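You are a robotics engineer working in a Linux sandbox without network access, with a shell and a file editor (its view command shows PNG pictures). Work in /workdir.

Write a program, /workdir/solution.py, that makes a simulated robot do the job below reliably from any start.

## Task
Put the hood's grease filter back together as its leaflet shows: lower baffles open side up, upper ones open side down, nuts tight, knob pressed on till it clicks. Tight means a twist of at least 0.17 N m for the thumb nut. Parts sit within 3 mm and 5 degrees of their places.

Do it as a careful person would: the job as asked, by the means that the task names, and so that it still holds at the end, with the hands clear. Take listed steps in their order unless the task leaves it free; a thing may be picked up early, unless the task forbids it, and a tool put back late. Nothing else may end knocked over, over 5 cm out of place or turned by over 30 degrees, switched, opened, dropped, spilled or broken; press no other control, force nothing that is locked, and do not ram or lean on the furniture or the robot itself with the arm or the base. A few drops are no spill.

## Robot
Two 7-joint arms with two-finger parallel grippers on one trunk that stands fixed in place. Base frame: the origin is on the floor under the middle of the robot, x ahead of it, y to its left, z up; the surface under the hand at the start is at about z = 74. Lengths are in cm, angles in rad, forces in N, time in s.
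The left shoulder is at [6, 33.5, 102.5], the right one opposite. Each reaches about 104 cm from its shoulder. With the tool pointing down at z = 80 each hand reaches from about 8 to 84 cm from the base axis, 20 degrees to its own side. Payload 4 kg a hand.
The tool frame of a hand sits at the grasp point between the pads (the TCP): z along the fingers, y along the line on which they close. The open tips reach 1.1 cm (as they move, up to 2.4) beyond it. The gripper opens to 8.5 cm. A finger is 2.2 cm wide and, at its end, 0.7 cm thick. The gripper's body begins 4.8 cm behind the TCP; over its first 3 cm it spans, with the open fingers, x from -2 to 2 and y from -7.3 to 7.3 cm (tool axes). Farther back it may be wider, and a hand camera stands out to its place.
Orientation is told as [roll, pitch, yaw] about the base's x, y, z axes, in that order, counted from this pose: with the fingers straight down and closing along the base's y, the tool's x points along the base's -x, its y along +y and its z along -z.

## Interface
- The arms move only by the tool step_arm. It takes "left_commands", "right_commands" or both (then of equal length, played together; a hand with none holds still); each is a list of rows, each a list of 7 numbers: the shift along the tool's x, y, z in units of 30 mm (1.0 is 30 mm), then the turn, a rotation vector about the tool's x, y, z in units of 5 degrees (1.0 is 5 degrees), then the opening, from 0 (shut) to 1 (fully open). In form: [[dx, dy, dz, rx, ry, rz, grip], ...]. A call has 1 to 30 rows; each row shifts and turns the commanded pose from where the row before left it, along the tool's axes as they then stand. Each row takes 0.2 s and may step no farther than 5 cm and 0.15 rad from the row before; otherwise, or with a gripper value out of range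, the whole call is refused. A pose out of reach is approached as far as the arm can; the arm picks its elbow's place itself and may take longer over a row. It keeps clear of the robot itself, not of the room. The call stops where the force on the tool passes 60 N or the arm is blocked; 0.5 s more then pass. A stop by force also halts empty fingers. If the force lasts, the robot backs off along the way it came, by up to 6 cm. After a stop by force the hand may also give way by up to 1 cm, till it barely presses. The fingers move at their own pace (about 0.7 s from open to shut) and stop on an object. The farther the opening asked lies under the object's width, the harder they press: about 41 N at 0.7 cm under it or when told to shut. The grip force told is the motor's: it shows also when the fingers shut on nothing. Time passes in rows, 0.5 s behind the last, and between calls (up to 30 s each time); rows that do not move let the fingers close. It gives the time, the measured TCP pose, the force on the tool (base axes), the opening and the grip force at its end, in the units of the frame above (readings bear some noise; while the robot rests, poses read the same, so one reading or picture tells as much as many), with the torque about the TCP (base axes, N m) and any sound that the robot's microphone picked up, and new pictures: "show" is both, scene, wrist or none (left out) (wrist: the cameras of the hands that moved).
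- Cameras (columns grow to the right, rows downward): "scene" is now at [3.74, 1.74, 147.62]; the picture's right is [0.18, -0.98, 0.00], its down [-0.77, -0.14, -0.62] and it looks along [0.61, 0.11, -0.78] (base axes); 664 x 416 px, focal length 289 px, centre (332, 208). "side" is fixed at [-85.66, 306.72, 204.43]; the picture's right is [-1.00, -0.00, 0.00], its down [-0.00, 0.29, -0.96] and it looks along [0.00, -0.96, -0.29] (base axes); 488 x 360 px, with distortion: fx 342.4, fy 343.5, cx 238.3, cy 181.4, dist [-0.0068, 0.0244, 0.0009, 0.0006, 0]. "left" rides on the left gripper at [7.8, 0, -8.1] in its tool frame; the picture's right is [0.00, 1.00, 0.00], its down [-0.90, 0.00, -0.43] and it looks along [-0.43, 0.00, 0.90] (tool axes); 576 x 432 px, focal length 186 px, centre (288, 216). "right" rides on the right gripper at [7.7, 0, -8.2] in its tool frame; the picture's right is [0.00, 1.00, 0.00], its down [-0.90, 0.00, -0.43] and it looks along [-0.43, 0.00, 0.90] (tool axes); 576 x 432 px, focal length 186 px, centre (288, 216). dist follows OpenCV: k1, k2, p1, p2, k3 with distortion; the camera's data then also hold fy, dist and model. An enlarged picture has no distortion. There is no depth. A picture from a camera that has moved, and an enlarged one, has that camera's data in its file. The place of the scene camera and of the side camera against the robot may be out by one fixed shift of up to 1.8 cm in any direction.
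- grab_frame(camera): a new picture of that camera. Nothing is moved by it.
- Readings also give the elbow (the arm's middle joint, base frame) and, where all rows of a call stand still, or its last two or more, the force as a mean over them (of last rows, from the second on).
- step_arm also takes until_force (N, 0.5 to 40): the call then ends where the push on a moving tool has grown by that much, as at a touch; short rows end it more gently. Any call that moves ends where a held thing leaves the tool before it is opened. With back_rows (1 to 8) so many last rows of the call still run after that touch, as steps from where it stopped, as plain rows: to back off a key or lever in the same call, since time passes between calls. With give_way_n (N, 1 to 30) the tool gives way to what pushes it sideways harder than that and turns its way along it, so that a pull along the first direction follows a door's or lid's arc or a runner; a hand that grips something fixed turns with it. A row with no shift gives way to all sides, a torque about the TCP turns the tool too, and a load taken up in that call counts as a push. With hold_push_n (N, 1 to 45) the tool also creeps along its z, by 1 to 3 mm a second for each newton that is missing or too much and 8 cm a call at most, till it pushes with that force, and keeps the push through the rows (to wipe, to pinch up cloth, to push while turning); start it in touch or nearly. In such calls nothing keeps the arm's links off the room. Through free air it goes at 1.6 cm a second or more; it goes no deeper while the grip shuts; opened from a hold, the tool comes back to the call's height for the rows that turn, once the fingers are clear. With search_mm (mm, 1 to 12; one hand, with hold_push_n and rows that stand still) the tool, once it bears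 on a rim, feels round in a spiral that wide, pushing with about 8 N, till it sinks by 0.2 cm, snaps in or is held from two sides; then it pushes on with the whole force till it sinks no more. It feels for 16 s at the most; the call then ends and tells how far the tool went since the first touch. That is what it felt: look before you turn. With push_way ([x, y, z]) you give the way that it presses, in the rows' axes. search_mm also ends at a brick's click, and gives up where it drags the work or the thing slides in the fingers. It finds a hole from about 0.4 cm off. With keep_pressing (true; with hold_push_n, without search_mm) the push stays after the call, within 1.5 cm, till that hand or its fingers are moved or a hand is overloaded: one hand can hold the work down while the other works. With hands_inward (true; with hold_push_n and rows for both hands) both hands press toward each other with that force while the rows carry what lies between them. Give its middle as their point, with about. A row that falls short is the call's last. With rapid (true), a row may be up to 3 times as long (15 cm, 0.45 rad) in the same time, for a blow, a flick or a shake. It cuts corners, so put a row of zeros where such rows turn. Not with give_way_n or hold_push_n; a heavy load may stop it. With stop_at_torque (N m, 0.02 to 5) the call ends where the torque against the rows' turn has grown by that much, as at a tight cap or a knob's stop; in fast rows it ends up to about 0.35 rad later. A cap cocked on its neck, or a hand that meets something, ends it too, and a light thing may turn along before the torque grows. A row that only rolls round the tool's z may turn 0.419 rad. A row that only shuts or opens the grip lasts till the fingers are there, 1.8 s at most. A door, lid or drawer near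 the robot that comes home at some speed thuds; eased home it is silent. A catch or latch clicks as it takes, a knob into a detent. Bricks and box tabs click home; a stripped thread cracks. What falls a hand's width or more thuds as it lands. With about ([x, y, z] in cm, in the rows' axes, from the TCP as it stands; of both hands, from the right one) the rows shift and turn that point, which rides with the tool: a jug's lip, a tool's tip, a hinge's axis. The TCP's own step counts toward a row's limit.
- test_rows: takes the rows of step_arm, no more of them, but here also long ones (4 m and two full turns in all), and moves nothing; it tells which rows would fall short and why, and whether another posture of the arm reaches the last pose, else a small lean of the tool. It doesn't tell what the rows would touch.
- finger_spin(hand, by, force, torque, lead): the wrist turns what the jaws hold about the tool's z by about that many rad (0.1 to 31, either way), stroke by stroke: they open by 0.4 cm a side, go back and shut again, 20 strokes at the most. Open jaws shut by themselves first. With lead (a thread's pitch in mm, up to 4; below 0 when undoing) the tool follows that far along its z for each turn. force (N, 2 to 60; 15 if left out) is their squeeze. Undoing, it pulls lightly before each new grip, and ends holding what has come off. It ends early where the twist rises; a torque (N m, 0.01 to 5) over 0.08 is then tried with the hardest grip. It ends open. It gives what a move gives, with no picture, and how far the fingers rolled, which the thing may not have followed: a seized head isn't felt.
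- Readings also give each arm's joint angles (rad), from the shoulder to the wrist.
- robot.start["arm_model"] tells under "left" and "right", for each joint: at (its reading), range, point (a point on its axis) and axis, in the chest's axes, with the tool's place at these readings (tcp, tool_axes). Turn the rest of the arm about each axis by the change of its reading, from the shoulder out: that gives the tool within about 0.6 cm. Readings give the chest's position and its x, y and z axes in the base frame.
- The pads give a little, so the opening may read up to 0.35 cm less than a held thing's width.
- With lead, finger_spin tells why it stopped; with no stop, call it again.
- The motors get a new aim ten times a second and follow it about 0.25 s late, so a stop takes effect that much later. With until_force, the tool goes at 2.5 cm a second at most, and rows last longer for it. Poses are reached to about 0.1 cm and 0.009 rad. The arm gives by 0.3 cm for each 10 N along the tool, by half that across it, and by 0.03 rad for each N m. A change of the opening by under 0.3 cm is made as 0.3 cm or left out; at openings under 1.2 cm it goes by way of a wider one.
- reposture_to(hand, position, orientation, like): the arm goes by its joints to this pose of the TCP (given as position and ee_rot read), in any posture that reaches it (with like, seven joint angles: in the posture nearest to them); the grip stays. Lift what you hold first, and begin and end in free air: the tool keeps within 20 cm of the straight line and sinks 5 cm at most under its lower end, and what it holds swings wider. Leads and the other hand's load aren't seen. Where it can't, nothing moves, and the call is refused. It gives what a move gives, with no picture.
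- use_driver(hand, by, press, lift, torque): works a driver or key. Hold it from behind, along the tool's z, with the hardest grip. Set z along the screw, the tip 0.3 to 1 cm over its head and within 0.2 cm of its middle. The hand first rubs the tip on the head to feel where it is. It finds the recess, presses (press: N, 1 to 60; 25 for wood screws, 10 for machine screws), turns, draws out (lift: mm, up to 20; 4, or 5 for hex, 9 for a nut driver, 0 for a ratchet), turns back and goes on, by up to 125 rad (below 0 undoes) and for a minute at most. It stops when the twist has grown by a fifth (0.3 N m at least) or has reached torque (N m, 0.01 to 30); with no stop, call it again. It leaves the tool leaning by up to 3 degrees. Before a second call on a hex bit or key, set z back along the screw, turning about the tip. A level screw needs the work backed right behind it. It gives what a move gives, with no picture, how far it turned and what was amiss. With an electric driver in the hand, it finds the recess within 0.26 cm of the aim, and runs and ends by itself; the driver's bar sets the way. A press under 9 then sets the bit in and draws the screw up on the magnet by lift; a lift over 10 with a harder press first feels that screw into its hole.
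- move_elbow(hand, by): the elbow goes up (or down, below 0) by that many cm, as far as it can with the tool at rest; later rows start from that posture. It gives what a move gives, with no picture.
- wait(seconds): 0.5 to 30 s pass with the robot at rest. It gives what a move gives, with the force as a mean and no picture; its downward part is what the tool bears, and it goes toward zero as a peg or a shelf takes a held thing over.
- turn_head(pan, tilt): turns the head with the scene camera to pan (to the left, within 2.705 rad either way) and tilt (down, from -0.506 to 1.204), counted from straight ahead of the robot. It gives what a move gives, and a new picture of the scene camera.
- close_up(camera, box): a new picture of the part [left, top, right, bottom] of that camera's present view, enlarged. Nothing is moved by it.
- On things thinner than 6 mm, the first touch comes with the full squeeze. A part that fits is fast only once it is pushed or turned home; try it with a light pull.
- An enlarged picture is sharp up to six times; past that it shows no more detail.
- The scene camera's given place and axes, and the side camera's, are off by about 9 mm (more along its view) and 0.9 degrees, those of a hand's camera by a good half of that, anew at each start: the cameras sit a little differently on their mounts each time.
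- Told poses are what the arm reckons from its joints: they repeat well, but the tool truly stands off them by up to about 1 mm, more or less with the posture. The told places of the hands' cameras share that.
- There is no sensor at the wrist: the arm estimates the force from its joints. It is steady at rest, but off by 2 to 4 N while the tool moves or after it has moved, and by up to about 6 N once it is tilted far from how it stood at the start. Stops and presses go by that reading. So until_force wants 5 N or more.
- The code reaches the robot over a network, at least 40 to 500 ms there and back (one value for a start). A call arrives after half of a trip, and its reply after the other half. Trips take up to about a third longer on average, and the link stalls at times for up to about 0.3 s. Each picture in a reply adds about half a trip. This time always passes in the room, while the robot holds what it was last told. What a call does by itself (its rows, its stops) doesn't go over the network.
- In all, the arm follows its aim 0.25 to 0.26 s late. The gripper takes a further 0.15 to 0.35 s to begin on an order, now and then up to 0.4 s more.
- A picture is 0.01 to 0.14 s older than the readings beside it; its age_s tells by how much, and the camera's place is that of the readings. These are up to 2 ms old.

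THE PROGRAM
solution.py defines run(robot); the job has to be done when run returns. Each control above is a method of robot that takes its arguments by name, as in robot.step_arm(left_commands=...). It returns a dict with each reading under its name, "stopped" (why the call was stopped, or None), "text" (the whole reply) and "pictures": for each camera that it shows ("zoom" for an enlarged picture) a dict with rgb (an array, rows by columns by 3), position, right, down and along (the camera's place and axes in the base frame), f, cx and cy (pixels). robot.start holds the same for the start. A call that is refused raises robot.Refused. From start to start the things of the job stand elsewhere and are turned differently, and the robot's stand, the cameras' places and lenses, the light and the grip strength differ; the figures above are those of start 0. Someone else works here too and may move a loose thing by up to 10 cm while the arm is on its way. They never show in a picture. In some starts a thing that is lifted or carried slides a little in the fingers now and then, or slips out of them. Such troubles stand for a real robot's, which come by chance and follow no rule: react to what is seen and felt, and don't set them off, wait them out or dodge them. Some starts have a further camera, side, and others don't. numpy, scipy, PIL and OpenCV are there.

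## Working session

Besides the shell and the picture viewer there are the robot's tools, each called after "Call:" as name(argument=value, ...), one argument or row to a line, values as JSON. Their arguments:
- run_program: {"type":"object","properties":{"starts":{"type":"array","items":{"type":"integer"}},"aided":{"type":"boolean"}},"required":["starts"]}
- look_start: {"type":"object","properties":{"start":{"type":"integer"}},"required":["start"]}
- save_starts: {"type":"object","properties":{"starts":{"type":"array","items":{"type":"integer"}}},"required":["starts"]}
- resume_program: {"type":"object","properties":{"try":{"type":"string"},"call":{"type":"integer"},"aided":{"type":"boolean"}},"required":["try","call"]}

Start 0 reads:
clock: 0.0
left_position: [42.91, 16.49, 106.53]
left_ee_rot: [0.0, 0.0, 0.002]
left_contact_force: [0.0, 0.0, 0.0]
left_wrist_torque: [0.0, 0.0, 0.0]
left_gripper_width: 8.53
left_grip_force: 0.1
left_joint angles: [-0.024, 0.281, -0.592, 1.517, 0.157, 1.391, 2.564]
left_elbow: [17.3, 33.91, 142.99]
right_position: [42.68, -17.08, 107.12]
right_ee_rot: [0.0, 0.0, 0.0]
right_contact_force: [0.0, 0.0, 0.0]
right_wrist_torque: [0.0, 0.0, 0.0]
right_gripper_width: 8.53
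right_grip_force: 0.1
right_joint angles: [-0.178, 0.305, -0.796, 1.511, 0.22, 1.417, 2.515]
right_elbow: [17.89, -35.9, 142.71]
chest position: [-0.01, -0.0, 102.48]
chest axes: [[1.0, 0.0004, 0.0], [-0.0004, 1.0, 0.0], [0.0, 0.0, 1.0]]
head pan, tilt: [0.185, 0.895]
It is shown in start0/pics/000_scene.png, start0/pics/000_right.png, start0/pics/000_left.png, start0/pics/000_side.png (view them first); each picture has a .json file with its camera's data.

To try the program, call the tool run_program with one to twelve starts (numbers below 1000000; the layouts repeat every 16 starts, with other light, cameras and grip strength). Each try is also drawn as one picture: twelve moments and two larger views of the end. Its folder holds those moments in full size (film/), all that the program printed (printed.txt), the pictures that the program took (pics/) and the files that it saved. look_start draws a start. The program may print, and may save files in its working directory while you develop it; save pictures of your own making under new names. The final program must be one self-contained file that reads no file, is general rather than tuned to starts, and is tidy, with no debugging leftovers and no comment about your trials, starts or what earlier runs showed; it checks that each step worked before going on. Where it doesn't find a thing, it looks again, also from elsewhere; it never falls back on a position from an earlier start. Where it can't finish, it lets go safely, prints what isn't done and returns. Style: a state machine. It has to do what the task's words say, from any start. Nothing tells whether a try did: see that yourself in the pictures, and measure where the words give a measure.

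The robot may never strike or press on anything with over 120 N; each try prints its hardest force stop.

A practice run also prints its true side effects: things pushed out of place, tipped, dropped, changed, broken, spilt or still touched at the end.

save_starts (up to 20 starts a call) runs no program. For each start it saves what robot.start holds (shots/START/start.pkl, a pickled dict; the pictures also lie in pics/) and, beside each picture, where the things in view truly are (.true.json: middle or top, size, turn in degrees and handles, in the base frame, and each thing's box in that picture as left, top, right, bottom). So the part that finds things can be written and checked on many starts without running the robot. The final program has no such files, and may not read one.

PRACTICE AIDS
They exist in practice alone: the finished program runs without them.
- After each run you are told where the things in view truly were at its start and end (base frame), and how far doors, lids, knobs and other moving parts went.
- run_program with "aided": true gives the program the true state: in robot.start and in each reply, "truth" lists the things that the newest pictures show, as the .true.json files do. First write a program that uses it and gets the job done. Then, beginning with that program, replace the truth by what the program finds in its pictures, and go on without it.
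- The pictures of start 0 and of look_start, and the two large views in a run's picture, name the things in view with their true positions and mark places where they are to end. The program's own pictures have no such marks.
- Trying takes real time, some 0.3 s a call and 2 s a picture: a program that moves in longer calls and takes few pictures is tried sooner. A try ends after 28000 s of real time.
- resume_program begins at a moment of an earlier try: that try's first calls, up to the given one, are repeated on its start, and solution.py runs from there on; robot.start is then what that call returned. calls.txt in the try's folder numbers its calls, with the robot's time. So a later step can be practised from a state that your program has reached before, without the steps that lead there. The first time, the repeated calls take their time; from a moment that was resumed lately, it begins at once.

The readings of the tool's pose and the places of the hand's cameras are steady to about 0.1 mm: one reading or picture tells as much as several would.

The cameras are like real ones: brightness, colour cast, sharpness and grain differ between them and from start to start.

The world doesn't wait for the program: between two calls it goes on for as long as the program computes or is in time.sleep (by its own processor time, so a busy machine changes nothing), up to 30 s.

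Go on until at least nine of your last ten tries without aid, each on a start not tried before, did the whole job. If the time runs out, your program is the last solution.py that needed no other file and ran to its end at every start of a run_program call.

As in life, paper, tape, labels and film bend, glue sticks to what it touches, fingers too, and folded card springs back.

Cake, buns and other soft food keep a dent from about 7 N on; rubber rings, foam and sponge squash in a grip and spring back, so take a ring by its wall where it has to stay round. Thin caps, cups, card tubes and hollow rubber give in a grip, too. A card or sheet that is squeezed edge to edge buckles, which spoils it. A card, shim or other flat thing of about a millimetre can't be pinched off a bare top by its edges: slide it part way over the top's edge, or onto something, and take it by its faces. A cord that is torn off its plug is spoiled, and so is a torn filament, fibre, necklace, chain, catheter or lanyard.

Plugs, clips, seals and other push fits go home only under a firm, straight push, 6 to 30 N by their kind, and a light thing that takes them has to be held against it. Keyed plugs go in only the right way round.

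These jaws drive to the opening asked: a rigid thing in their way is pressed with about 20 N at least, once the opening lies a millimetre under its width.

```bash
cd /workdir && ls -laR . | head -50 && for f in start0/pics/*.json; do echo $f; cat $f; echo; done; nproc; free -g
```

```text
.:
total 16
drwxr-xr-x  4 agent agent 4096 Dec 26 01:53 .
drwxr-xr-x 22 root  root  4096 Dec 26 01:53 ..
drwxr-xr-x  2 agent agent 4096 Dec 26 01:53 pics
drwxr-xr-x  3 agent agent 4096 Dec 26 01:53 start0

./pics:
total 8
drwxr-xr-x 2 agent agent 4096 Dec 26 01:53 .
drwxr-xr-x 4 agent agent 4096 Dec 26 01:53 ..

./start0:
total 12
drwxr-xr-x 3 agent agent 4096 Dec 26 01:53 .
drwxr-xr-x 4 agent agent 4096 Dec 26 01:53 ..
drwxr-xr-x 2 agent agent 4096 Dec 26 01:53 pics

./start0/pics:
total 1424
drwxr-xr-x 2 agent agent   4096 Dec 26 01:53 .
drwxr-xr-x 3 agent agent   4096 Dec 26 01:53 ..
-rw-r--r-- 1 agent agent    194 Jan  1  1970 000_left.json
-rw-r--r-- 1 agent agent 379792 Jan  1  1970 000_left.png
-rw-r--r-- 1 agent agent    193 Jan  1  1970 000_right.json
-rw-r--r-- 1 agent agent 375611 Jan  1  1970 000_right.png
-rw-r--r-- 1 agent agent    192 Jan  1  1970 000_scene.json
-rw-r--r-- 1 agent agent 437478 Jan  1  1970 000_scene.png
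-rw-r--r-- 1 agent agent    274 Jan  1  1970 000_side.json
-rw-r--r-- 1 agent agent 235215 Jan  1  1970 000_side.png
start0/pics/000_left.json
{"position": [35.07, 16.48, 114.64], "right": [-0.0015, 1.0, -0.0005], "down": [0.9029, 0.0016, 0.4299], "along": [0.4299, 0.0002, -0.9029], "f": 185.5, "cx": 288.0, "cy": 216.0, "age_s": 0.036}
start0/pics/000_right.json
{"position": [34.99, -17.03, 115.28], "right": [-0.0011, 1.0, 0.0001], "down": [0.9028, 0.001, 0.4302], "along": [0.4302, 0.0006, -0.9028], "f": 185.5, "cx": 288.0, "cy": 216.0, "age_s": 0.053}
start0/pics/000_scene.json
{"position": [3.74, 1.74, 147.62], "right": [0.1835, -0.983, 0.0], "down": [-0.7674, -0.1432, -0.6249], "along": [0.6143, 0.1147, -0.7807], "f": 289.2, "cx": 332.0, "cy": 208.0, "age_s": 0.04}
start0/pics/000_side.json
{"position": [-85.66, 306.72, 204.43], "right": [-1.0, -0.0019, 0.0], "down": [-0.0006, 0.2855, -0.9584], "along": [0.0019, -0.9584, -0.2855], "f": 342.4, "cx": 238.3, "cy": 181.4, "fy": 343.5, "dist": [-0.0068, 0.0244, 0.0009, 0.0006, 0], "model": "radial", "age_s": 0.032}
2
               total        used        free      shared  buff/cache   available
Mem:               3           0           3           0           0           3
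Swap:              0           0           0
```

View /workdir/start0/pics/000_scene.png

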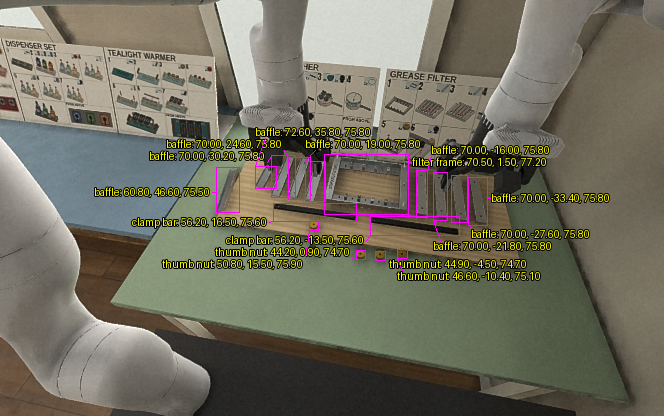

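View /workdir/start0/pics/000_right.png

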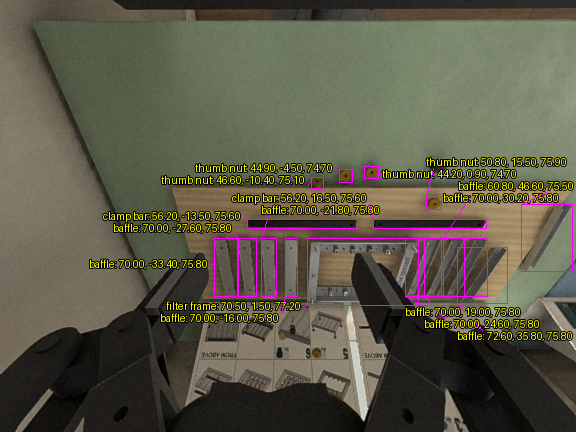

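View /workdir/start0/pics/000_left.png

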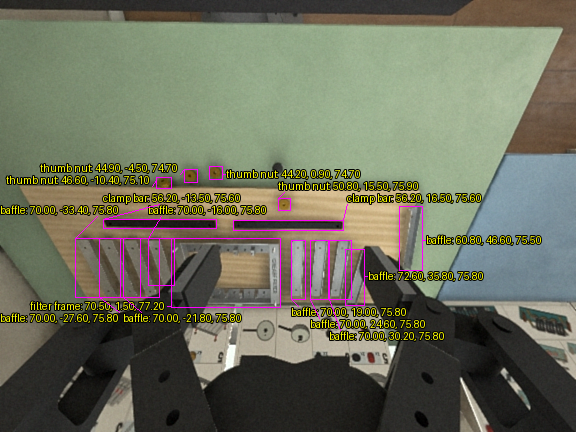

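View /workdir/start0/pics/000_side.png

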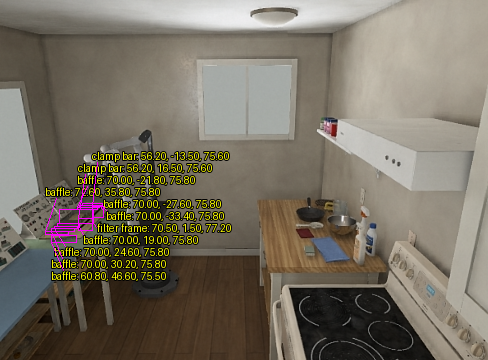

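Call:
save_starts(
  starts=[0,1,2,3,4,5,6,7,8,9,10,11,12,13,14,15],
)

```text
shots/0: start.pkl, pics/000_scene.true.json, pics/000_right.true.json, pics/000_left.true.json, pics/000_side.true.json
shots/1: start.pkl, pics/000_scene.true.json, pics/000_right.true.json, pics/000_left.true.json, pics/000_side.true.json
shots/2: start.pkl, pics/000_scene.true.json, pics/000_right.true.json, pics/000_left.true.json, pics/000_side.true.json
shots/3: start.pkl, pics/000_scene.true.json, pics/000_right.true.json, pics/000_left.true.json, pics/000_side.true.json
shots/4: start.pkl, pics/000_scene.true.json, pics/000_right.true.json, pics/000_left.true.json, pics/000_side.true.json
shots/5: start.pkl, pics/000_scene.true.json, pics/000_right.true.json, pics/000_left.true.json, pics/000_side.true.json
shots/6: start.pkl, pics/000_scene.true.json, pics/000_right.true.json, pics/000_left.true.json, pics/000_side.true.json
shots/7: start.pkl, pics/000_scene.true.json, pics/000_right.true.json, pics/000_left.true.json, pics/000_side.true.json
shots/8: start.pkl, pics/000_scene.true.json, pics/000_right.true.json, pics/000_left.true.json, pics/000_side.true.json
shots/9: start.pkl, pics/000_scene.true.json, pics/000_right.true.json, pics/000_left.true.json, pics/000_side.true.json
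shots/10: start.pkl, pics/000_scene.true.json, pics/000_right.true.json, pics/000_left.true.json, pics/000_side.true.json
shots/11: start.pkl, pics/000_scene.true.json, pics/000_right.true.json, pics/000_left.true.json, pics/000_side.true.json
shots/12: start.pkl, pics/000_scene.true.json, pics/000_right.true.json, pics/000_left.true.json, pics/000_side.true.json
shots/13: start.pkl, pics/000_scene.true.json, pics/000_right.true.json, pics/000_left.true.json, pics/000_side.true.json
shots/14: start.pkl, pics/000_scene.true.json, pics/000_right.true.json, pics/000_left.true.json, pics/000_side.true.json
shots/15: start.pkl, pics/000_scene.true.json, pics/000_right.true.json, pics/000_left.true.json, pics/000_side.true.json
```

```bash
cd /workdir && ls -R shots | head -40; cat shots/0/pics/*scene*.true.json; python3 -c "
import pickle
d=pickle.load(open('shots/0/start.pkl','rb'))
for k,v in d.items():
    if k=='pictures':
        for c,p in v.items(): print(c,{a:(b if a!='rgb' else b.shape) for a,b in p.items()})
    else: print(k,repr(v))
"; python3 --version; python3 -c "import cv2,scipy,numpy;print(cv2.__version__,scipy.__version__,numpy.__version__)"; pip list 2>/dev/null
```

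```text
shots:
0
1
10
11
12
13
14
15
2
3
4
5
6
7
8
9

shots/0:
pics
start.pkl

shots/0/pics:
000_left.json
000_left.png
000_left.true.json
000_right.json
000_right.png
000_right.true.json
000_scene.json
000_scene.png
000_scene.true.json
000_side.json
000_side.png
000_side.true.json

shots/1:
pics
start.pkl

{"time_s": 0.0, "things": [{"name": "filter frame", "centre": [70.5, 1.5, 77.2], "size": [25.6, 20.2, 4.0], "yaw": -90.0, "tilt": 0, "foot_top_z": [75.2, 79.2], "box": [324, 154, 408, 214]}, {"name": "baffle", "centre": [70.0, 19.0, 75.8], "size": [3.0, 19.0, 1.2], "yaw": -90.0, "tilt": 0, "foot_top_z": [75.2, 76.4], "box": [305, 161, 325, 201]}, {"name": "baffle", "centre": [70.0, 24.6, 75.8], "size": [3.0, 19.0, 1.2], "yaw": -90.0, "tilt": 0, "foot_top_z": [75.2, 76.4], "box": [288, 157, 310, 199]}, {"name": "baffle", "centre": [70.0, 30.2, 75.8], "size": [3.0, 19.0, 1.2], "yaw": -90.0, "tilt": 0, "foot_top_z": [75.2, 76.4], "box": [271, 155, 295, 197]}, {"name": "baffle", "centre": [72.6, 35.8, 75.8], "size": [3.0, 19.0, 1.2], "yaw": -94.0, "tilt": 0, "foot_top_z": [75.2, 76.4], "box": [255, 166, 276, 188]}, {"name": "baffle", "centre": [60.8, 46.6, 75.5], "size": [3.0, 19.0, 1.2], "yaw": 102.0, "tilt": 17, "foot_top_z": [74.0, 77.0], "box": [216, 167, 239, 212]}, {"name": "baffle", "centre": [70.0, -16.0, 75.8], "size": [3.0, 19.0, 1.2], "yaw": 90.0, "tilt": 180, "foot_top_z": [75.2, 76.4], "box": [416, 170, 427, 217]}, {"name": "baffle", "centre": [70.0, -21.8, 75.8], "size": [3.0, 19.0, 1.2], "yaw": 90.0, "tilt": 180, "foot_top_z": [75.2, 76.4], "box": [433, 172, 447, 220]}, {"name": "baffle", "centre": [70.0, -27.6, 75.8], "size": [3.0, 19.0, 1.2], "yaw": 90.0, "tilt": 180, "foot_top_z": [75.2, 76.4], "box": [451, 175, 467, 222]}, {"name": "baffle", "centre": [70.0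, -33.4, 75.8], "size": [3.0, 19.0, 1.2], "yaw": 90.0, "tilt": 180, "foot_top_z": [75.2, 76.4], "box": [468, 177, 487, 225]}, {"name": "clamp bar", "centre": [56.2, 16.5, 75.6], "size": [25.6, 1.8, 0.9], "yaw": -90.0, "tilt": 0, "foot_top_z": [75.2, 76.1], "box": [273, 203, 356, 221]}, {"name": "clamp bar", "centre": [56.2, -13.5, 75.6], "size": [25.6, 1.8, 0.9], "yaw": -90.0, "tilt": 0, "foot_top_z": [75.2, 76.1], "box": [370, 216, 459, 235]}, {"name": "thumb nut", "centre": [44.2, 0.9, 74.7], "size": [2.5, 2.5, 1.4], "yaw": 177.0, "tilt": 0, "foot_top_z": [74.0, 75.4], "box": [356, 250, 365, 259]}, {"name": "thumb nut", "centre": [50.8, 15.5, 75.9], "size": [2.5, 2.5, 1.4], "yaw": -90.0, "tilt": 0, "foot_top_z": [75.2, 76.6], "box": [309, 221, 318, 230]}, {"name": "thumb nut", "centre": [44.9, -4.5, 74.7], "size": [2.5, 2.5, 1.4], "yaw": 25.0, "tilt": 0, "foot_top_z": [74.0, 75.4], "box": [375, 251, 385, 260]}, {"name": "thumb nut", "centre": [46.6, -10.4, 75.1], "size": [2.5, 2.5, 1.4], "yaw": 62.0, "tilt": 57, "foot_top_z": [73.3, 77.0], "box": [397, 249, 407, 258]}]}stopped None
text 'clock: 0.0\nleft_position: [42.91, 16.49, 106.53]\nleft_ee_rot: [0.0, 0.0, 0.002]\nleft_contact_force: [0.0, 0.0, 0.0]\nleft_wrist_torque: [0.0, 0.0, 0.0]\nleft_gripper_width: 8.53\nleft_grip_force: 0.1\nleft_joint angles: [-0.024, 0.281, -0.592, 1.517, 0.157, 1.391, 2.564]\nleft_elbow: [17.3, 33.91, 142.99]\nright_position: [42.68, -17.08, 107.12]\nright_ee_rot: [0.0, 0.0, 0.0]\nright_contact_force: [0.0, 0.0, 0.0]\nright_wrist_torque: [0.0, 0.0, 0.0]\nright_gripper_width: 8.53\nright_grip_force: 0.1\nright_joint angles: [-0.178, 0.305, -0.796, 1.511, 0.22, 1.417, 2.515]\nright_elbow: [17.89, -35.9, 142.71]\nchest position: [-0.01, -0.0, 102.48]\nchest axes: [[1.0, 0.0004, 0.0], [-0.0004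, 1.0, 0.0], [0.0, 0.0, 1.0]]\nhead pan, tilt: [0.185, 0.895]'
clock 0.0
left_position [42.91, 16.49, 106.53]
left_ee_rot [0.0, 0.0, 0.002]
left_contact_force [0.0, 0.0, 0.0]
left_wrist_torque [0.0, 0.0, 0.0]
left_gripper_width 8.53
left_grip_force 0.1
left_joint angles [-0.024, 0.281, -0.592, 1.517, 0.157, 1.391, 2.564]
left_elbow [17.3, 33.91, 142.99]
right_position [42.68, -17.08, 107.12]
right_ee_rot [0.0, 0.0, 0.0]
right_contact_force [0.0, 0.0, 0.0]
right_wrist_torque [0.0, 0.0, 0.0]
right_gripper_width 8.53
right_grip_force 0.1
right_joint angles [-0.178, 0.305, -0.796, 1.511, 0.22, 1.417, 2.515]
right_elbow [17.89, -35.9, 142.71]
chest position [-0.01, -0.0, 102.48]
chest axes [[1.0, 0.0004, 0.0], [-0.0004, 1.0, 0.0], [0.0, 0.0, 1.0]]
head pan, tilt [0.185, 0.895]
scene {'position': array([  3.74,   1.74, 147.62]), 'right': array([ 0.1835, -0.983 ,  0.    ]), 'down': array([-0.7674, -0.1432, -0.6249]), 'along': array([ 0.6143,  0.1147, -0.7807]), 'f': 289.2, 'cx': 332.0, 'cy': 208.0, 'age_s': 0.04, 'rgb': (416, 664, 3)}
right {'position': array([ 34.99, -17.03, 115.28]), 'right': array([-1.1e-03,  1.0e+00,  1.0e-04]), 'down': array([0.9028, 0.001 , 0.4302]), 'along': array([ 4.302e-01,  6.000e-04, -9.028e-01]), 'f': 185.5, 'cx': 288.0, 'cy': 216.0, 'age_s': 0.053, 'rgb': (432, 576, 3)}
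left {'position': array([ 35.07,  16.48, 114.64]), 'right': array([-1.5e-03,  1.0e+00, -5.0e-04]), 'down': array([0.9029, 0.0016, 0.4299]), 'along': array([ 4.299e-01,  2.000e-04, -9.029e-01]), 'f': 185.5, 'cx': 288.0, 'cy': 216.0, 'age_s': 0.036, 'rgb': (432, 576, 3)}
side {'position': array([-85.66, 306.72, 204.43]), 'right': array([-1.    , -0.0019,  0.    ]), 'down': array([-6.000e-04,  2.855e-01, -9.584e-01]), 'along': array([ 0.0019, -0.9584, -0.2855]), 'f': 342.4, 'cx': 238.3, 'cy': 181.4, 'fy': 343.5, 'dist': array([-0.0068,  0.0244,  0.0009,  0.0006,  0.    ]), 'model': 'radial', 'age_s': 0.032, 'rgb': (360, 488, 3)}
arm_model {'left': {'at': [-0.02461, 0.28152, -0.59114, 1.51652, 0.15778, 1.39138, 2.56441], 'range': [[-3.05433, 3.05433], [-2.19911, 2.19911], [-3.05433, 3.05433], [0.03491, 2.53073], [-3.05433, 3.05433], [-2.04204, 2.04204], [-3.05433, 3.05433]], 'point': [[6.0, 33.0, -12.84], [5.99, 33.54, 0.0], [11.81, 34.32, 20.21], [17.33, 33.92, 40.52], [34.2, 22.21, 36.9], [42.93, 16.51, 35.02], [42.92, 16.49, 18.27]], 'axis': [[0.0, 0.0, -1.0], [-0.0246, 0.9997, 0.0], [0.2777, 0.0068, 0.9606], [0.5148, 0.8432, -0.1548], [0.825, -0.5363, -0.1782], [0.545, 0.8384, -0.0003], [0.0002, -0.0004, -1.0]], 'slides': [False, False, False, False, False, False, False], 'tcp': [42.92, 16.49, 4.07], 'tool_axes': [[-1.0, -0.0008, -0.0001], [-0.0008, 1.0, -0.0004], [0.0002, -0.0004, -1.0]]}, 'right': {'at': [-0.17872, 0.30561, -0.79604, 1.51076, 0.21921, 1.41686, 2.51432], 'range': [[-3.05433, 3.05433], [-2.19911, 2.19911], [-3.05433, 3.05433], [0.03491, 2.53073], [-3.05433, 3.05433], [-2.04204, 2.04204], [-3.05433, 3.05433]], 'point': [[6.0, -33.0, -12.84], [5.9, -33.53, 0.0], [12.02, -35.28, 20.06], [17.9, -35.89, 40.26], [34.22, -23.28, 37.21], [42.69, -17.12, 35.59],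 [42.68, -17.1, 18.85]], 'axis': [[0.0, 0.0, 1.0], [0.1777, 0.9841, 0.0], [-0.296, 0.0535, -0.9537], [-0.5463, 0.8095, 0.215], [-0.7999, -0.5804, 0.1529], [-0.5873, 0.8094, 0.0001], [-0.0003, -0.0003, 1.0]], 'slides': [False, False, False, False, False, False, False], 'tcp': [42.68, -17.09, 4.64], 'tool_axes': [[-1.0, -0.0004, -0.0003], [-0.0004, 1.0, 0.0003], [0.0003, 0.0003, -1.0]]}}
Python 3.13.15
4.12.0 1.16.1 2.3.5
```

```bash
cd /workdir && cat > summ.py <<'E'
import json,glob,pickle
for s in range(16):
    seen=[]
    for f in sorted(glob.glob(f'shots/{s}/pics/*.true.json')):
        for t in json.load(open(f))['things']:
            k=(t['name'],tuple(t['centre']),t['yaw'],t['tilt'],tuple(t['size']))
            if k not in seen: seen.append(k)
    d=pickle.load(open(f'shots/{s}/start.pkl','rb'))
    print('---',s,d['left_position'],d['right_position'],d['head pan, tilt'],list(d['pictures']),d['chest position'],d['pictures']['left']['f'])
    for k in sorted(seen): print('  ',*k)
E
python3 summ.py
python3 -c "
from PIL import Image
for g in range(2):
  W=Image.new('RGB',(664*2,416*4))
  for i in range(8):
    W.paste(Image.open(f'shots/{g*8+i}/pics/000_scene.png'),((i%2)*664,(i//2)*416))
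  W.save(f'pics/scenes{g}.png')
"
```

```text
--- 0 [42.91, 16.49, 106.53] [42.68, -17.08, 107.12] [0.185, 0.895] ['scene', 'right', 'left', 'side'] [-0.01, -0.0, 102.48] 185.5
   baffle (60.8, 46.6, 75.5) 102.0 17 (3.0, 19.0, 1.2)
   baffle (70.0, -33.4, 75.8) 90.0 180 (3.0, 19.0, 1.2)
   baffle (70.0, -27.6, 75.8) 90.0 180 (3.0, 19.0, 1.2)
   baffle (70.0, -21.8, 75.8) 90.0 180 (3.0, 19.0, 1.2)
   baffle (70.0, -16.0, 75.8) 90.0 180 (3.0, 19.0, 1.2)
   baffle (70.0, 19.0, 75.8) -90.0 0 (3.0, 19.0, 1.2)
   baffle (70.0, 24.6, 75.8) -90.0 0 (3.0, 19.0, 1.2)
   baffle (70.0, 30.2, 75.8) -90.0 0 (3.0, 19.0, 1.2)
   baffle (72.6, 35.8, 75.8) -94.0 0 (3.0, 19.0, 1.2)
   clamp bar (56.2, -13.5, 75.6) -90.0 0 (25.6, 1.8, 0.9)
   clamp bar (56.2, 16.5, 75.6) -90.0 0 (25.6, 1.8, 0.9)
   filter frame (70.5, 1.5, 77.2) -90.0 0 (25.6, 20.2, 4.0)
   thumb nut (44.2, 0.9, 74.7) 177.0 0 (2.5, 2.5, 1.4)
   thumb nut (44.9, -4.5, 74.7) 25.0 0 (2.5, 2.5, 1.4)
   thumb nut (46.6, -10.4, 75.1) 62.0 57 (2.5, 2.5, 1.4)
   thumb nut (50.8, 15.5, 75.9) -90.0 0 (2.5, 2.5, 1.4)
--- 1 [44.1, 12.96, 108.44] [50.81, -19.29, 105.13] [0.091, 0.92] ['scene', 'right', 'left', 'side'] [-0.0, -0.01, 102.48] 185.5
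   baffle (68.6, 41.0, 75.8) -89.0 0 (3.0, 19.0, 1.2)
   baffle (68.7, 29.8, 75.8) -89.0 0 (3.0, 19.0, 1.2)
   baffle (68.7, 35.4, 75.8) -89.0 0 (3.0, 19.0, 1.2)
   baffle (68.8, 24.2, 75.8) -89.0 0 (3.0, 19.0, 1.2)
   baffle (68.9, 18.6, 75.8) -89.0 0 (3.0, 19.0, 1.2)
   baffle (69.2, -16.4, 75.8) 91.0 180 (3.0, 19.0, 1.2)
   baffle (69.3, -28.0, 75.8) 91.0 180 (3.0, 19.0, 1.2)
   baffle (69.3, -22.2, 75.8) 91.0 180 (3.0, 19.0, 1.2)
   baffle (69.4, -33.8, 75.8) 91.0 180 (3.0, 19.0, 1.2)
   clamp bar (55.1, 15.9, 75.6) -89.0 0 (25.6, 1.8, 0.9)
   clamp bar (55.4, -14.1, 75.6) -89.0 0 (25.6, 1.8, 0.9)
   filter frame (69.5, 1.1, 77.2) -89.0 0 (25.6, 20.2, 4.0)
   thumb nut (41.0, 0.4, 74.7) -8.0 0 (2.5, 2.5, 1.4)
   thumb nut (42.8, 15.4, 74.7) -55.0 0 (2.5, 2.5, 1.4)
   thumb nut (48.8, -15.4, 75.9) 39.0 0 (2.5, 2.5, 1.4)
   thumb nut (49.9, -6.1, 75.9) -89.0 0 (2.5, 2.5, 1.4)
--- 2 [42.29, 18.09, 107.83] [50.49, -20.21, 102.82] [0.234, 0.922] ['scene', 'right', 'left', 'side'] [0.0, 0.01, 102.48] 185.5
   baffle (70.0, -28.4, 75.8) 90.0 180 (3.0, 19.0, 1.2)
   baffle (70.0, -22.6, 75.8) 90.0 180 (3.0, 19.0, 1.2)
   baffle (70.0, -16.8, 75.8) 90.0 180 (3.0, 19.0, 1.2)
   baffle (70.0, -11.0, 75.8) 90.0 180 (3.0, 19.0, 1.2)
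   baffle (70.0, 24.0, 75.8) -90.0 0 (3.0, 19.0, 1.2)
   baffle (70.0, 29.6, 75.8) -90.0 0 (3.0, 19.0, 1.2)
   baffle (70.0, 35.2, 75.8) -90.0 0 (3.0, 19.0, 1.2)
   baffle (70.0, 40.8, 75.8) -90.0 0 (3.0, 19.0, 1.2)
   baffle (72.7, 53.1, 74.6) 86.0 0 (3.0, 19.0, 1.2)
   clamp bar (56.2, -8.5, 75.6) -90.0 0 (25.6, 1.8, 0.9)
   clamp bar (56.2, 21.5, 75.6) -90.0 0 (25.6, 1.8, 0.9)
   filter frame (70.5, 6.5, 77.2) -90.0 0 (25.6, 20.2, 4.0)
   thumb nut (41.0, 15.2, 74.7) -16.0 0 (2.5, 2.5, 1.4)
   thumb nut (45.2, 1.2, 74.7) -13.0 0 (2.5, 2.5, 1.4)
   thumb nut (46.7, -12.4, 75.2) -95.0 65 (2.5, 2.5, 1.4)
   thumb nut (50.8, 13.5, 75.9) -90.0 0 (2.5, 2.5, 1.4)
--- 3 [51.28, 17.95, 102.86] [46.77, -27.7, 103.14] [0.216, 0.934] ['scene', 'right', 'left', 'side'] [-0.0, -0.01, 102.48] 185.5
   baffle (60.6, 44.7, 75.8) 114.0 0 (3.0, 19.0, 1.2)
   baffle (70.0, -33.4, 75.8) 90.0 180 (3.0, 19.0, 1.2)
   baffle (70.0, -27.6, 75.8) 90.0 180 (3.0, 19.0, 1.2)
   baffle (70.0, -21.8, 75.8) 90.0 180 (3.0, 19.0, 1.2)
   baffle (70.0, -16.0, 75.8) 90.0 180 (3.0, 19.0, 1.2)
   baffle (70.0, 19.0, 75.8) -90.0 0 (3.0, 19.0, 1.2)
   baffle (70.0, 24.6, 75.8) -90.0 0 (3.0, 19.0, 1.2)
   baffle (70.0, 30.2, 75.8) -90.0 0 (3.0, 19.0, 1.2)
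   baffle (70.0, 35.8, 75.8) -90.0 0 (3.0, 19.0, 1.2)
   clamp bar (56.2, -13.5, 75.6) -90.0 0 (25.6, 1.8, 0.9)
   clamp bar (56.2, 16.5, 75.6) -90.0 0 (25.6, 1.8, 0.9)
   filter frame (70.5, 1.5, 77.2) -90.0 0 (25.6, 20.2, 4.0)
   thumb nut (42.8, -0.1, 74.7) 74.0 0 (2.5, 2.5, 1.4)
   thumb nut (43.6, -4.8, 74.7) -29.0 0 (2.5, 2.5, 1.4)
   thumb nut (50.8, 8.5, 75.9) -90.0 0 (2.5, 2.5, 1.4)
   thumb nut (52.4, -15.9, 75.9) 78.0 0 (2.5, 2.5, 1.4)
--- 4 [49.0, 23.44, 103.9] [42.76, -16.83, 109.64] [0.14, 0.906] ['scene', 'right', 'left', 'side'] [-0.01, 0.0, 102.48] 185.5
   baffle (70.0, -28.4, 75.8) 90.0 180 (3.0, 19.0, 1.2)
   baffle (70.0, -22.6, 75.8) 90.0 180 (3.0, 19.0, 1.2)
   baffle (70.0, -16.8, 75.8) 90.0 180 (3.0, 19.0, 1.2)
   baffle (70.0, -11.0, 75.8) 90.0 180 (3.0, 19.0, 1.2)
   baffle (70.0, 24.0, 75.8) -90.0 0 (3.0, 19.0, 1.2)
   baffle (70.0, 29.6, 75.8) -90.0 0 (3.0, 19.0, 1.2)
   baffle (70.0, 40.8, 75.8) -90.0 0 (3.0, 19.0, 1.2)
   baffle (70.3, 49.3, 75.8) 71.0 0 (3.0, 19.0, 1.2)
   baffle (72.4, 36.3, 75.8) -89.0 0 (3.0, 19.0, 1.2)
   clamp bar (56.2, -8.5, 75.6) -90.0 0 (25.6, 1.8, 0.9)
   clamp bar (56.2, 21.5, 75.6) -90.0 0 (25.6, 1.8, 0.9)
   filter frame (70.5, 6.5, 77.2) -90.0 0 (25.6, 20.2, 4.0)
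   thumb nut (44.0, 6.1, 74.7) 101.0 0 (2.5, 2.5, 1.4)
   thumb nut (45.0, 20.5, 74.7) -121.0 0 (2.5, 2.5, 1.4)
   thumb nut (48.1, -5.0, 75.9) -46.0 0 (2.5, 2.5, 1.4)
   thumb nut (50.8, 20.5, 75.9) -90.0 0 (2.5, 2.5, 1.4)
--- 5 [52.6, 13.56, 100.38] [47.06, -27.27, 105.91] [0.108, 0.908] ['scene', 'right', 'left', 'side'] [0.0, 0.01, 102.48] 185.5
   baffle (70.0, -33.4, 75.8) 90.0 180 (3.0, 19.0, 1.2)
   baffle (70.0, -27.6, 75.8) 90.0 180 (3.0, 19.0, 1.2)
   baffle (70.0, -21.8, 75.8) 90.0 180 (3.0, 19.0, 1.2)
   baffle (70.0, -16.0, 75.8) 90.0 180 (3.0, 19.0, 1.2)
   baffle (70.0, 19.0, 75.8) -90.0 0 (3.0, 19.0, 1.2)
   baffle (70.0, 24.6, 75.8) -90.0 0 (3.0, 19.0, 1.2)
   baffle (70.0, 30.2, 75.8) -90.0 0 (3.0, 19.0, 1.2)
   baffle (70.0, 35.8, 75.8) -90.0 0 (3.0, 19.0, 1.2)
   baffle (70.4, 43.6, 75.8) 77.0 0 (3.0, 19.0, 1.2)
   clamp bar (56.2, -13.5, 75.6) -90.0 0 (25.6, 1.8, 0.9)
   clamp bar (56.2, 16.5, 75.6) -90.0 0 (25.6, 1.8, 0.9)
   filter frame (70.5, 1.5, 77.2) -90.0 0 (25.6, 20.2, 4.0)
   thumb nut (44.0, 11.5, 74.7) -78.0 0 (2.5, 2.5, 1.4)
   thumb nut (44.3, -2.3, 74.7) -4.0 0 (2.5, 2.5, 1.4)
   thumb nut (50.8, 8.5, 75.9) -90.0 0 (2.5, 2.5, 1.4)
   thumb nut (51.2, -15.2, 75.9) 56.0 0 (2.5, 2.5, 1.4)
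--- 6 [43.83, 13.87, 106.58] [48.63, -24.27, 103.48] [0.077, 0.915] ['scene', 'right', 'left', 'side'] [-0.0, -0.0, 102.48] 185.5
   baffle (70.3, 19.2, 75.8) -90.0 0 (3.0, 19.0, 1.2)
   baffle (70.3, 24.8, 75.8) -90.0 0 (3.0, 19.0, 1.2)
   baffle (70.3, 30.4, 75.8) -90.0 0 (3.0, 19.0, 1.2)
   baffle (70.3, 36.0, 75.8) -90.0 0 (3.0, 19.0, 1.2)
   baffle (70.3, 41.6, 75.8) -90.0 0 (3.0, 19.0, 1.2)
   baffle (70.4, -33.2, 75.8) 90.0 180 (3.0, 19.0, 1.2)
   baffle (70.4, -27.4, 75.8) 90.0 180 (3.0, 19.0, 1.2)
   baffle (70.4, -21.6, 75.8) 90.0 180 (3.0, 19.0, 1.2)
   baffle (70.4, -15.8, 75.8) 90.0 180 (3.0, 19.0, 1.2)
   clamp bar (56.5, 16.7, 75.6) -90.0 0 (25.6, 1.8, 0.9)
   clamp bar (56.6, -13.3, 75.6) -90.0 0 (25.6, 1.8, 0.9)
   filter frame (70.8, 1.7, 77.2) -90.0 0 (25.6, 20.2, 4.0)
   thumb nut (41.6, 8.8, 74.7) -138.0 0 (2.5, 2.5, 1.4)
   thumb nut (44.6, 16.9, 74.7) 76.0 0 (2.5, 2.5, 1.4)
   thumb nut (45.3, -6.2, 74.7) -89.0 0 (2.5, 2.5, 1.4)
   thumb nut (58.0, -33.3, 75.9) 110.0 0 (2.5, 2.5, 1.4)
--- 7 [52.66, 13.09, 99.64] [47.17, -26.96, 106.24] [-0.019, 0.883] ['scene', 'right', 'left', 'side'] [0.0, 0.02, 102.48] 185.5
   baffle (75.0, -38.4, 75.8) 90.0 180 (3.0, 19.0, 1.2)
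   baffle (75.0, -32.6, 75.8) 90.0 180 (3.0, 19.0, 1.2)
   baffle (75.0, -26.8, 75.8) 90.0 180 (3.0, 19.0, 1.2)
   baffle (75.0, -21.0, 75.8) 90.0 180 (3.0, 19.0, 1.2)
   baffle (75.0, 14.0, 75.8) -90.0 0 (3.0, 19.0, 1.2)
   baffle (75.0, 19.6, 75.8) -90.0 0 (3.0, 19.0, 1.2)
   baffle (75.0, 25.2, 75.8) -90.0 0 (3.0, 19.0, 1.2)
   baffle (75.0, 30.8, 75.8) -90.0 0 (3.0, 19.0, 1.2)
   baffle (75.0, 36.4, 75.8) -90.0 0 (3.0, 19.0, 1.2)
   clamp bar (61.2, 11.5, 75.6) -90.0 0 (25.6, 1.8, 0.9)
   clamp bar (62.2, -26.6, 75.6) 95.0 0 (25.6, 1.8, 0.9)
   filter frame (75.5, -3.5, 77.2) -90.0 0 (25.6, 20.2, 4.0)
   thumb nut (46.2, -1.6, 74.7) -155.0 0 (2.5, 2.5, 1.4)
   thumb nut (46.9, -7.7, 74.7) 153.0 0 (2.5, 2.5, 1.4)
   thumb nut (48.7, 5.1, 74.7) 66.0 0 (2.5, 2.5, 1.4)
   thumb nut (53.7, -23.3, 75.9) -85.0 0 (2.5, 2.5, 1.4)
--- 8 [50.98, 18.91, 101.57] [48.14, -25.27, 105.75] [0.051, 0.888] ['scene', 'right', 'left', 'side'] [-0.02, 0.01, 102.48] 185.5
   baffle (73.4, 33.3, 75.8) -89.0 0 (3.0, 19.0, 1.2)
   baffle (73.5, 27.7, 75.8) -89.0 0 (3.0, 19.0, 1.2)
   baffle (73.6, 16.5, 75.8) -89.0 0 (3.0, 19.0, 1.2)
   baffle (73.6, 22.1, 75.8) -89.0 0 (3.0, 19.0, 1.2)
   baffle (74.3, -18.5, 75.8) 91.0 180 (3.0, 19.0, 1.2)
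   baffle (74.4, -24.3, 75.8) 91.0 180 (3.0, 19.0, 1.2)
   baffle (74.5, -30.1, 75.8) 91.0 180 (3.0, 19.0, 1.2)
   baffle (74.6, -35.9, 75.8) 91.0 180 (3.0, 19.0, 1.2)
   baffle (76.5, 43.6, 75.6) 84.0 26 (3.0, 19.0, 1.2)
   clamp bar (59.9, 13.8, 75.6) -89.0 0 (25.6, 1.8, 0.9)
   clamp bar (71.1, -43.9, 75.6) -5.0 0 (25.6, 1.8, 0.9)
   filter frame (74.5, -1.0, 77.2) -89.0 0 (25.6, 20.2, 4.0)
   thumb nut (46.1, 4.3, 74.7) -36.0 0 (2.5, 2.5, 1.4)
   thumb nut (46.5, -1.6, 74.7) 2.0 0 (2.5, 2.5, 1.4)
   thumb nut (47.1, 14.9, 74.7) 58.0 0 (2.5, 2.5, 1.4)
   thumb nut (50.3, -17.2, 75.2) 94.0 90 (2.5, 2.5, 1.4)
--- 9 [42.7, 17.01, 105.85] [44.04, -13.18, 108.61] [0.059, 0.883] ['scene', 'right', 'left', 'side'] [0.01, -0.0, 102.48] 185.5
   baffle (68.9, 50.2, 75.8) 88.0 0 (3.0, 19.0, 1.2)
   baffle (75.0, -28.4, 75.8) 90.0 180 (3.0, 19.0, 1.2)
   baffle (75.0, -22.6, 75.8) 90.0 180 (3.0, 19.0, 1.2)
   baffle (75.0, -16.8, 75.8) 90.0 180 (3.0, 19.0, 1.2)
   baffle (75.0, -11.0, 75.8) 90.0 180 (3.0, 19.0, 1.2)
   baffle (75.0, 24.0, 75.8) -90.0 0 (3.0, 19.0, 1.2)
   baffle (75.0, 29.6, 75.8) -90.0 0 (3.0, 19.0, 1.2)
   baffle (75.0, 35.2, 75.8) -90.0 0 (3.0, 19.0, 1.2)
   baffle (75.0, 40.8, 75.8) -90.0 0 (3.0, 19.0, 1.2)
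   clamp bar (61.2, -8.5, 75.6) -90.0 0 (25.6, 1.8, 0.9)
   clamp bar (61.2, 21.5, 75.6) -90.0 0 (25.6, 1.8, 0.9)
   filter frame (75.5, 6.5, 77.2) -90.0 0 (25.6, 20.2, 4.0)
   thumb nut (45.9, 12.8, 74.7) -97.0 0 (2.5, 2.5, 1.4)
   thumb nut (46.3, 1.0, 74.7) 31.0 0 (2.5, 2.5, 1.4)
   thumb nut (47.2, 18.8, 74.7) -54.0 0 (2.5, 2.5, 1.4)
   thumb nut (51.8, -5.6, 75.2) -107.0 72 (2.5, 2.5, 1.4)
--- 10 [51.27, 18.29, 100.59] [47.62, -26.1, 102.98] [0.079, 0.88] ['scene', 'right', 'left', 'side'] [0.0, -0.0, 102.48] 185.5
   baffle (52.8, 26.3, 75.8) -14.0 0 (3.0, 19.0, 1.2)
   baffle (74.2, 34.5, 75.8) -89.0 0 (3.0, 19.0, 1.2)
   baffle (74.2, 40.1, 75.8) -89.0 0 (3.0, 19.0, 1.2)
   baffle (74.3, 28.9, 75.8) -89.0 0 (3.0, 19.0, 1.2)
   baffle (74.4, 23.3, 75.8) -89.0 0 (3.0, 19.0, 1.2)
   baffle (75.0, -23.1, 75.8) 91.0 180 (3.0, 19.0, 1.2)
   baffle (75.0, -17.3, 75.8) 91.0 180 (3.0, 19.0, 1.2)
   baffle (75.1, -28.9, 75.8) 91.0 180 (3.0, 19.0, 1.2)
   baffle (75.2, -34.7, 75.8) 91.0 180 (3.0, 19.0, 1.2)
   clamp bar (60.7, 15.0, 75.6) -89.0 0 (25.6, 1.8, 0.9)
   clamp bar (61.1, -15.0, 75.6) -89.0 0 (25.6, 1.8, 0.9)
   filter frame (75.2, 0.2, 77.2) -89.0 0 (25.6, 20.2, 4.0)
   thumb nut (48.4, 9.2, 74.7) 87.0 0 (2.5, 2.5, 1.4)
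   thumb nut (51.2, -12.1, 75.2) -89.0 90 (2.5, 2.5, 1.4)
   thumb nut (55.3, 13.9, 75.9) -89.0 0 (2.5, 2.5, 1.4)
   thumb nut (55.4, 6.9, 75.9) -89.0 0 (2.5, 2.5, 1.4)
--- 11 [50.37, 20.59, 101.54] [42.34, -18.01, 106.46] [-0.089, 0.929] ['scene', 'right', 'left', 'side'] [0.0, -0.01, 102.48] 185.5
   baffle (70.0, -33.4, 75.8) 90.0 180 (3.0, 19.0, 1.2)
   baffle (70.0, -27.6, 75.8) 90.0 180 (3.0, 19.0, 1.2)
   baffle (70.0, -21.8, 75.8) 90.0 180 (3.0, 19.0, 1.2)
   baffle (70.0, -16.0, 75.8) 90.0 180 (3.0, 19.0, 1.2)
   baffle (70.0, 19.0, 75.8) -90.0 0 (3.0, 19.0, 1.2)
   baffle (70.0, 24.6, 75.8) -90.0 0 (3.0, 19.0, 1.2)
   baffle (70.0, 30.2, 75.8) -90.0 0 (3.0, 19.0, 1.2)
   baffle (70.0, 35.8, 75.8) -90.0 0 (3.0, 19.0, 1.2)
   baffle (72.5, 40.8, 75.8) -86.0 0 (3.0, 19.0, 1.2)
   clamp bar (56.2, 16.5, 75.6) -90.0 0 (25.6, 1.8, 0.9)
   clamp bar (66.3, -40.0, 75.6) -9.0 0 (25.6, 1.8, 0.9)
   filter frame (70.5, 1.5, 77.2) -90.0 0 (25.6, 20.2, 4.0)
   thumb nut (42.9, 16.8, 74.7) 114.0 0 (2.5, 2.5, 1.4)
   thumb nut (44.3, -4.6, 74.7) 62.0 0 (2.5, 2.5, 1.4)
   thumb nut (44.5, 0.6, 74.7) -136.0 0 (2.5, 2.5, 1.4)
   thumb nut (50.8, -14.7, 75.9) -73.0 0 (2.5, 2.5, 1.4)
--- 12 [50.93, 18.9, 100.45] [50.35, -20.48, 104.08] [0.023, 0.922] ['scene', 'right', 'left', 'side'] [-0.01, -0.01, 102.48] 185.5
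   baffle (69.5, 47.0, 75.4) 98.0 17 (3.0, 19.0, 1.2)
   baffle (70.0, -33.4, 75.8) 90.0 180 (3.0, 19.0, 1.2)
   baffle (70.0, -27.6, 75.8) 90.0 180 (3.0, 19.0, 1.2)
   baffle (70.0, -21.8, 75.8) 90.0 180 (3.0, 19.0, 1.2)
   baffle (70.0, -16.0, 75.8) 90.0 180 (3.0, 19.0, 1.2)
   baffle (70.0, 19.0, 75.8) -90.0 0 (3.0, 19.0, 1.2)
   baffle (70.0, 24.6, 75.8) -90.0 0 (3.0, 19.0, 1.2)
   baffle (70.0, 30.2, 75.8) -90.0 0 (3.0, 19.0, 1.2)
   baffle (70.0, 35.8, 75.8) -90.0 0 (3.0, 19.0, 1.2)
   clamp bar (56.2, -13.5, 75.6) -90.0 0 (25.6, 1.8, 0.9)
   clamp bar (56.2, 16.5, 75.6) -90.0 0 (25.6, 1.8, 0.9)
   filter frame (70.5, 1.5, 77.2) -90.0 0 (25.6, 20.2, 4.0)
   thumb nut (41.0, -6.1, 74.7) -12.0 0 (2.5, 2.5, 1.4)
   thumb nut (42.9, 0.8, 74.7) 108.0 0 (2.5, 2.5, 1.4)
   thumb nut (44.3, 8.7, 74.7) 133.0 0 (2.5, 2.5, 1.4)
   thumb nut (48.7, -10.0, 75.9) 124.0 0 (2.5, 2.5, 1.4)
--- 13 [50.77, 19.22, 100.82] [42.46, -17.67, 109.68] [-0.04, 0.92] ['scene', 'right', 'left', 'side'] [-0.0, 0.01, 102.48] 185.5
   baffle (70.1, -32.9, 75.8) 90.0 180 (3.0, 19.0, 1.2)
   baffle (70.2, -27.1, 75.8) 90.0 180 (3.0, 19.0, 1.2)
   baffle (70.2, -21.3, 75.8) 90.0 180 (3.0, 19.0, 1.2)
   baffle (70.2, -15.5, 75.8) 90.0 180 (3.0, 19.0, 1.2)
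   baffle (70.3, 19.5, 75.8) -90.0 0 (3.0, 19.0, 1.2)
   baffle (70.3, 25.1, 75.8) -90.0 0 (3.0, 19.0, 1.2)
   baffle (70.3, 30.7, 75.8) -90.0 0 (3.0, 19.0, 1.2)
   baffle (70.4, 36.3, 75.8) -90.0 0 (3.0, 19.0, 1.2)
   baffle (70.4, 41.9, 75.8) -90.0 0 (3.0, 19.0, 1.2)
   clamp bar (56.4, -12.9, 75.6) -90.0 0 (25.6, 1.8, 0.9)
   clamp bar (56.5, 17.1, 75.6) -90.0 0 (25.6, 1.8, 0.9)
   filter frame (70.7, 2.0, 77.2) -90.0 0 (25.6, 20.2, 4.0)
   thumb nut (41.5, -3.4, 74.7) 121.0 0 (2.5, 2.5, 1.4)
   thumb nut (43.0, 6.5, 74.7) -17.0 0 (2.5, 2.5, 1.4)
   thumb nut (43.0, 16.7, 74.7) 26.0 0 (2.5, 2.5, 1.4)
   thumb nut (49.7, -10.9, 75.9) 54.0 0 (2.5, 2.5, 1.4)
--- 14 [50.83, 19.11, 101.47] [51.17, -30.66, 100.39] [0.332, 0.853] ['scene', 'right', 'left', 'side'] [-0.01, -0.0, 102.48] 185.5
   baffle (70.0, -33.4, 75.8) 90.0 180 (3.0, 19.0, 1.2)
   baffle (70.0, -27.6, 75.8) 90.0 180 (3.0, 19.0, 1.2)
   baffle (70.0, -21.8, 75.8) 90.0 180 (3.0, 19.0, 1.2)
   baffle (70.0, -16.0, 75.8) 90.0 180 (3.0, 19.0, 1.2)
   baffle (70.0, 19.0, 75.8) -90.0 0 (3.0, 19.0, 1.2)
   baffle (70.0, 24.6, 75.8) -90.0 0 (3.0, 19.0, 1.2)
   baffle (70.0, 30.2, 75.8) -90.0 0 (3.0, 19.0, 1.2)
   baffle (70.0, 35.8, 75.8) -90.0 0 (3.0, 19.0, 1.2)
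   baffle (70.0, 46.4, 75.6) 118.0 11 (3.0, 19.0, 1.2)
   clamp bar (56.2, -13.5, 75.6) -90.0 0 (25.6, 1.8, 0.9)
   clamp bar (56.2, 16.5, 75.6) -90.0 0 (25.6, 1.8, 0.9)
   filter frame (70.5, 1.5, 77.2) -90.0 0 (25.6, 20.2, 4.0)
   thumb nut (41.8, -3.2, 74.7) 164.0 0 (2.5, 2.5, 1.4)
   thumb nut (43.0, 5.3, 74.7) 45.0 0 (2.5, 2.5, 1.4)
   thumb nut (43.8, 10.6, 74.7) 4.0 0 (2.5, 2.5, 1.4)
   thumb nut (46.5, -13.1, 75.1) 63.0 54 (2.5, 2.5, 1.4)
--- 15 [42.0, 18.77, 108.27] [43.29, -15.5, 109.6] [0.22, 0.962] ['scene', 'right', 'left', 'side'] [0.02, -0.01, 102.48] 185.5
   baffle (70.0, -33.4, 75.8) 90.0 180 (3.0, 19.0, 1.2)
   baffle (70.0, -27.6, 75.8) 90.0 180 (3.0, 19.0, 1.2)
   baffle (70.0, -21.8, 75.8) 90.0 180 (3.0, 19.0, 1.2)
   baffle (70.0, -16.0, 75.8) 90.0 180 (3.0, 19.0, 1.2)
   baffle (70.0, 19.0, 75.8) -90.0 0 (3.0, 19.0, 1.2)
   baffle (70.0, 24.6, 75.8) -90.0 0 (3.0, 19.0, 1.2)
   baffle (70.0, 30.2, 75.8) -90.0 0 (3.0, 19.0, 1.2)
   baffle (70.0, 35.8, 75.8) -90.0 0 (3.0, 19.0, 1.2)
   baffle (70.0, 41.4, 75.8) -90.0 0 (3.0, 19.0, 1.2)
   clamp bar (56.2, -13.5, 75.6) -90.0 0 (25.6, 1.8, 0.9)
   clamp bar (56.2, 16.5, 75.6) -90.0 0 (25.6, 1.8, 0.9)
   filter frame (70.5, 1.5, 77.2) -90.0 0 (25.6, 20.2, 4.0)
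   thumb nut (41.7, 12.7, 74.7) -64.0 0 (2.5, 2.5, 1.4)
   thumb nut (45.5, 4.5, 74.7) -177.0 0 (2.5, 2.5, 1.4)
   thumb nut (46.3, -13.9, 75.3) 94.0 90 (2.5, 2.5, 1.4)
   thumb nut (50.8, -5.5, 75.9) -90.0 0 (2.5, 2.5, 1.4)
```

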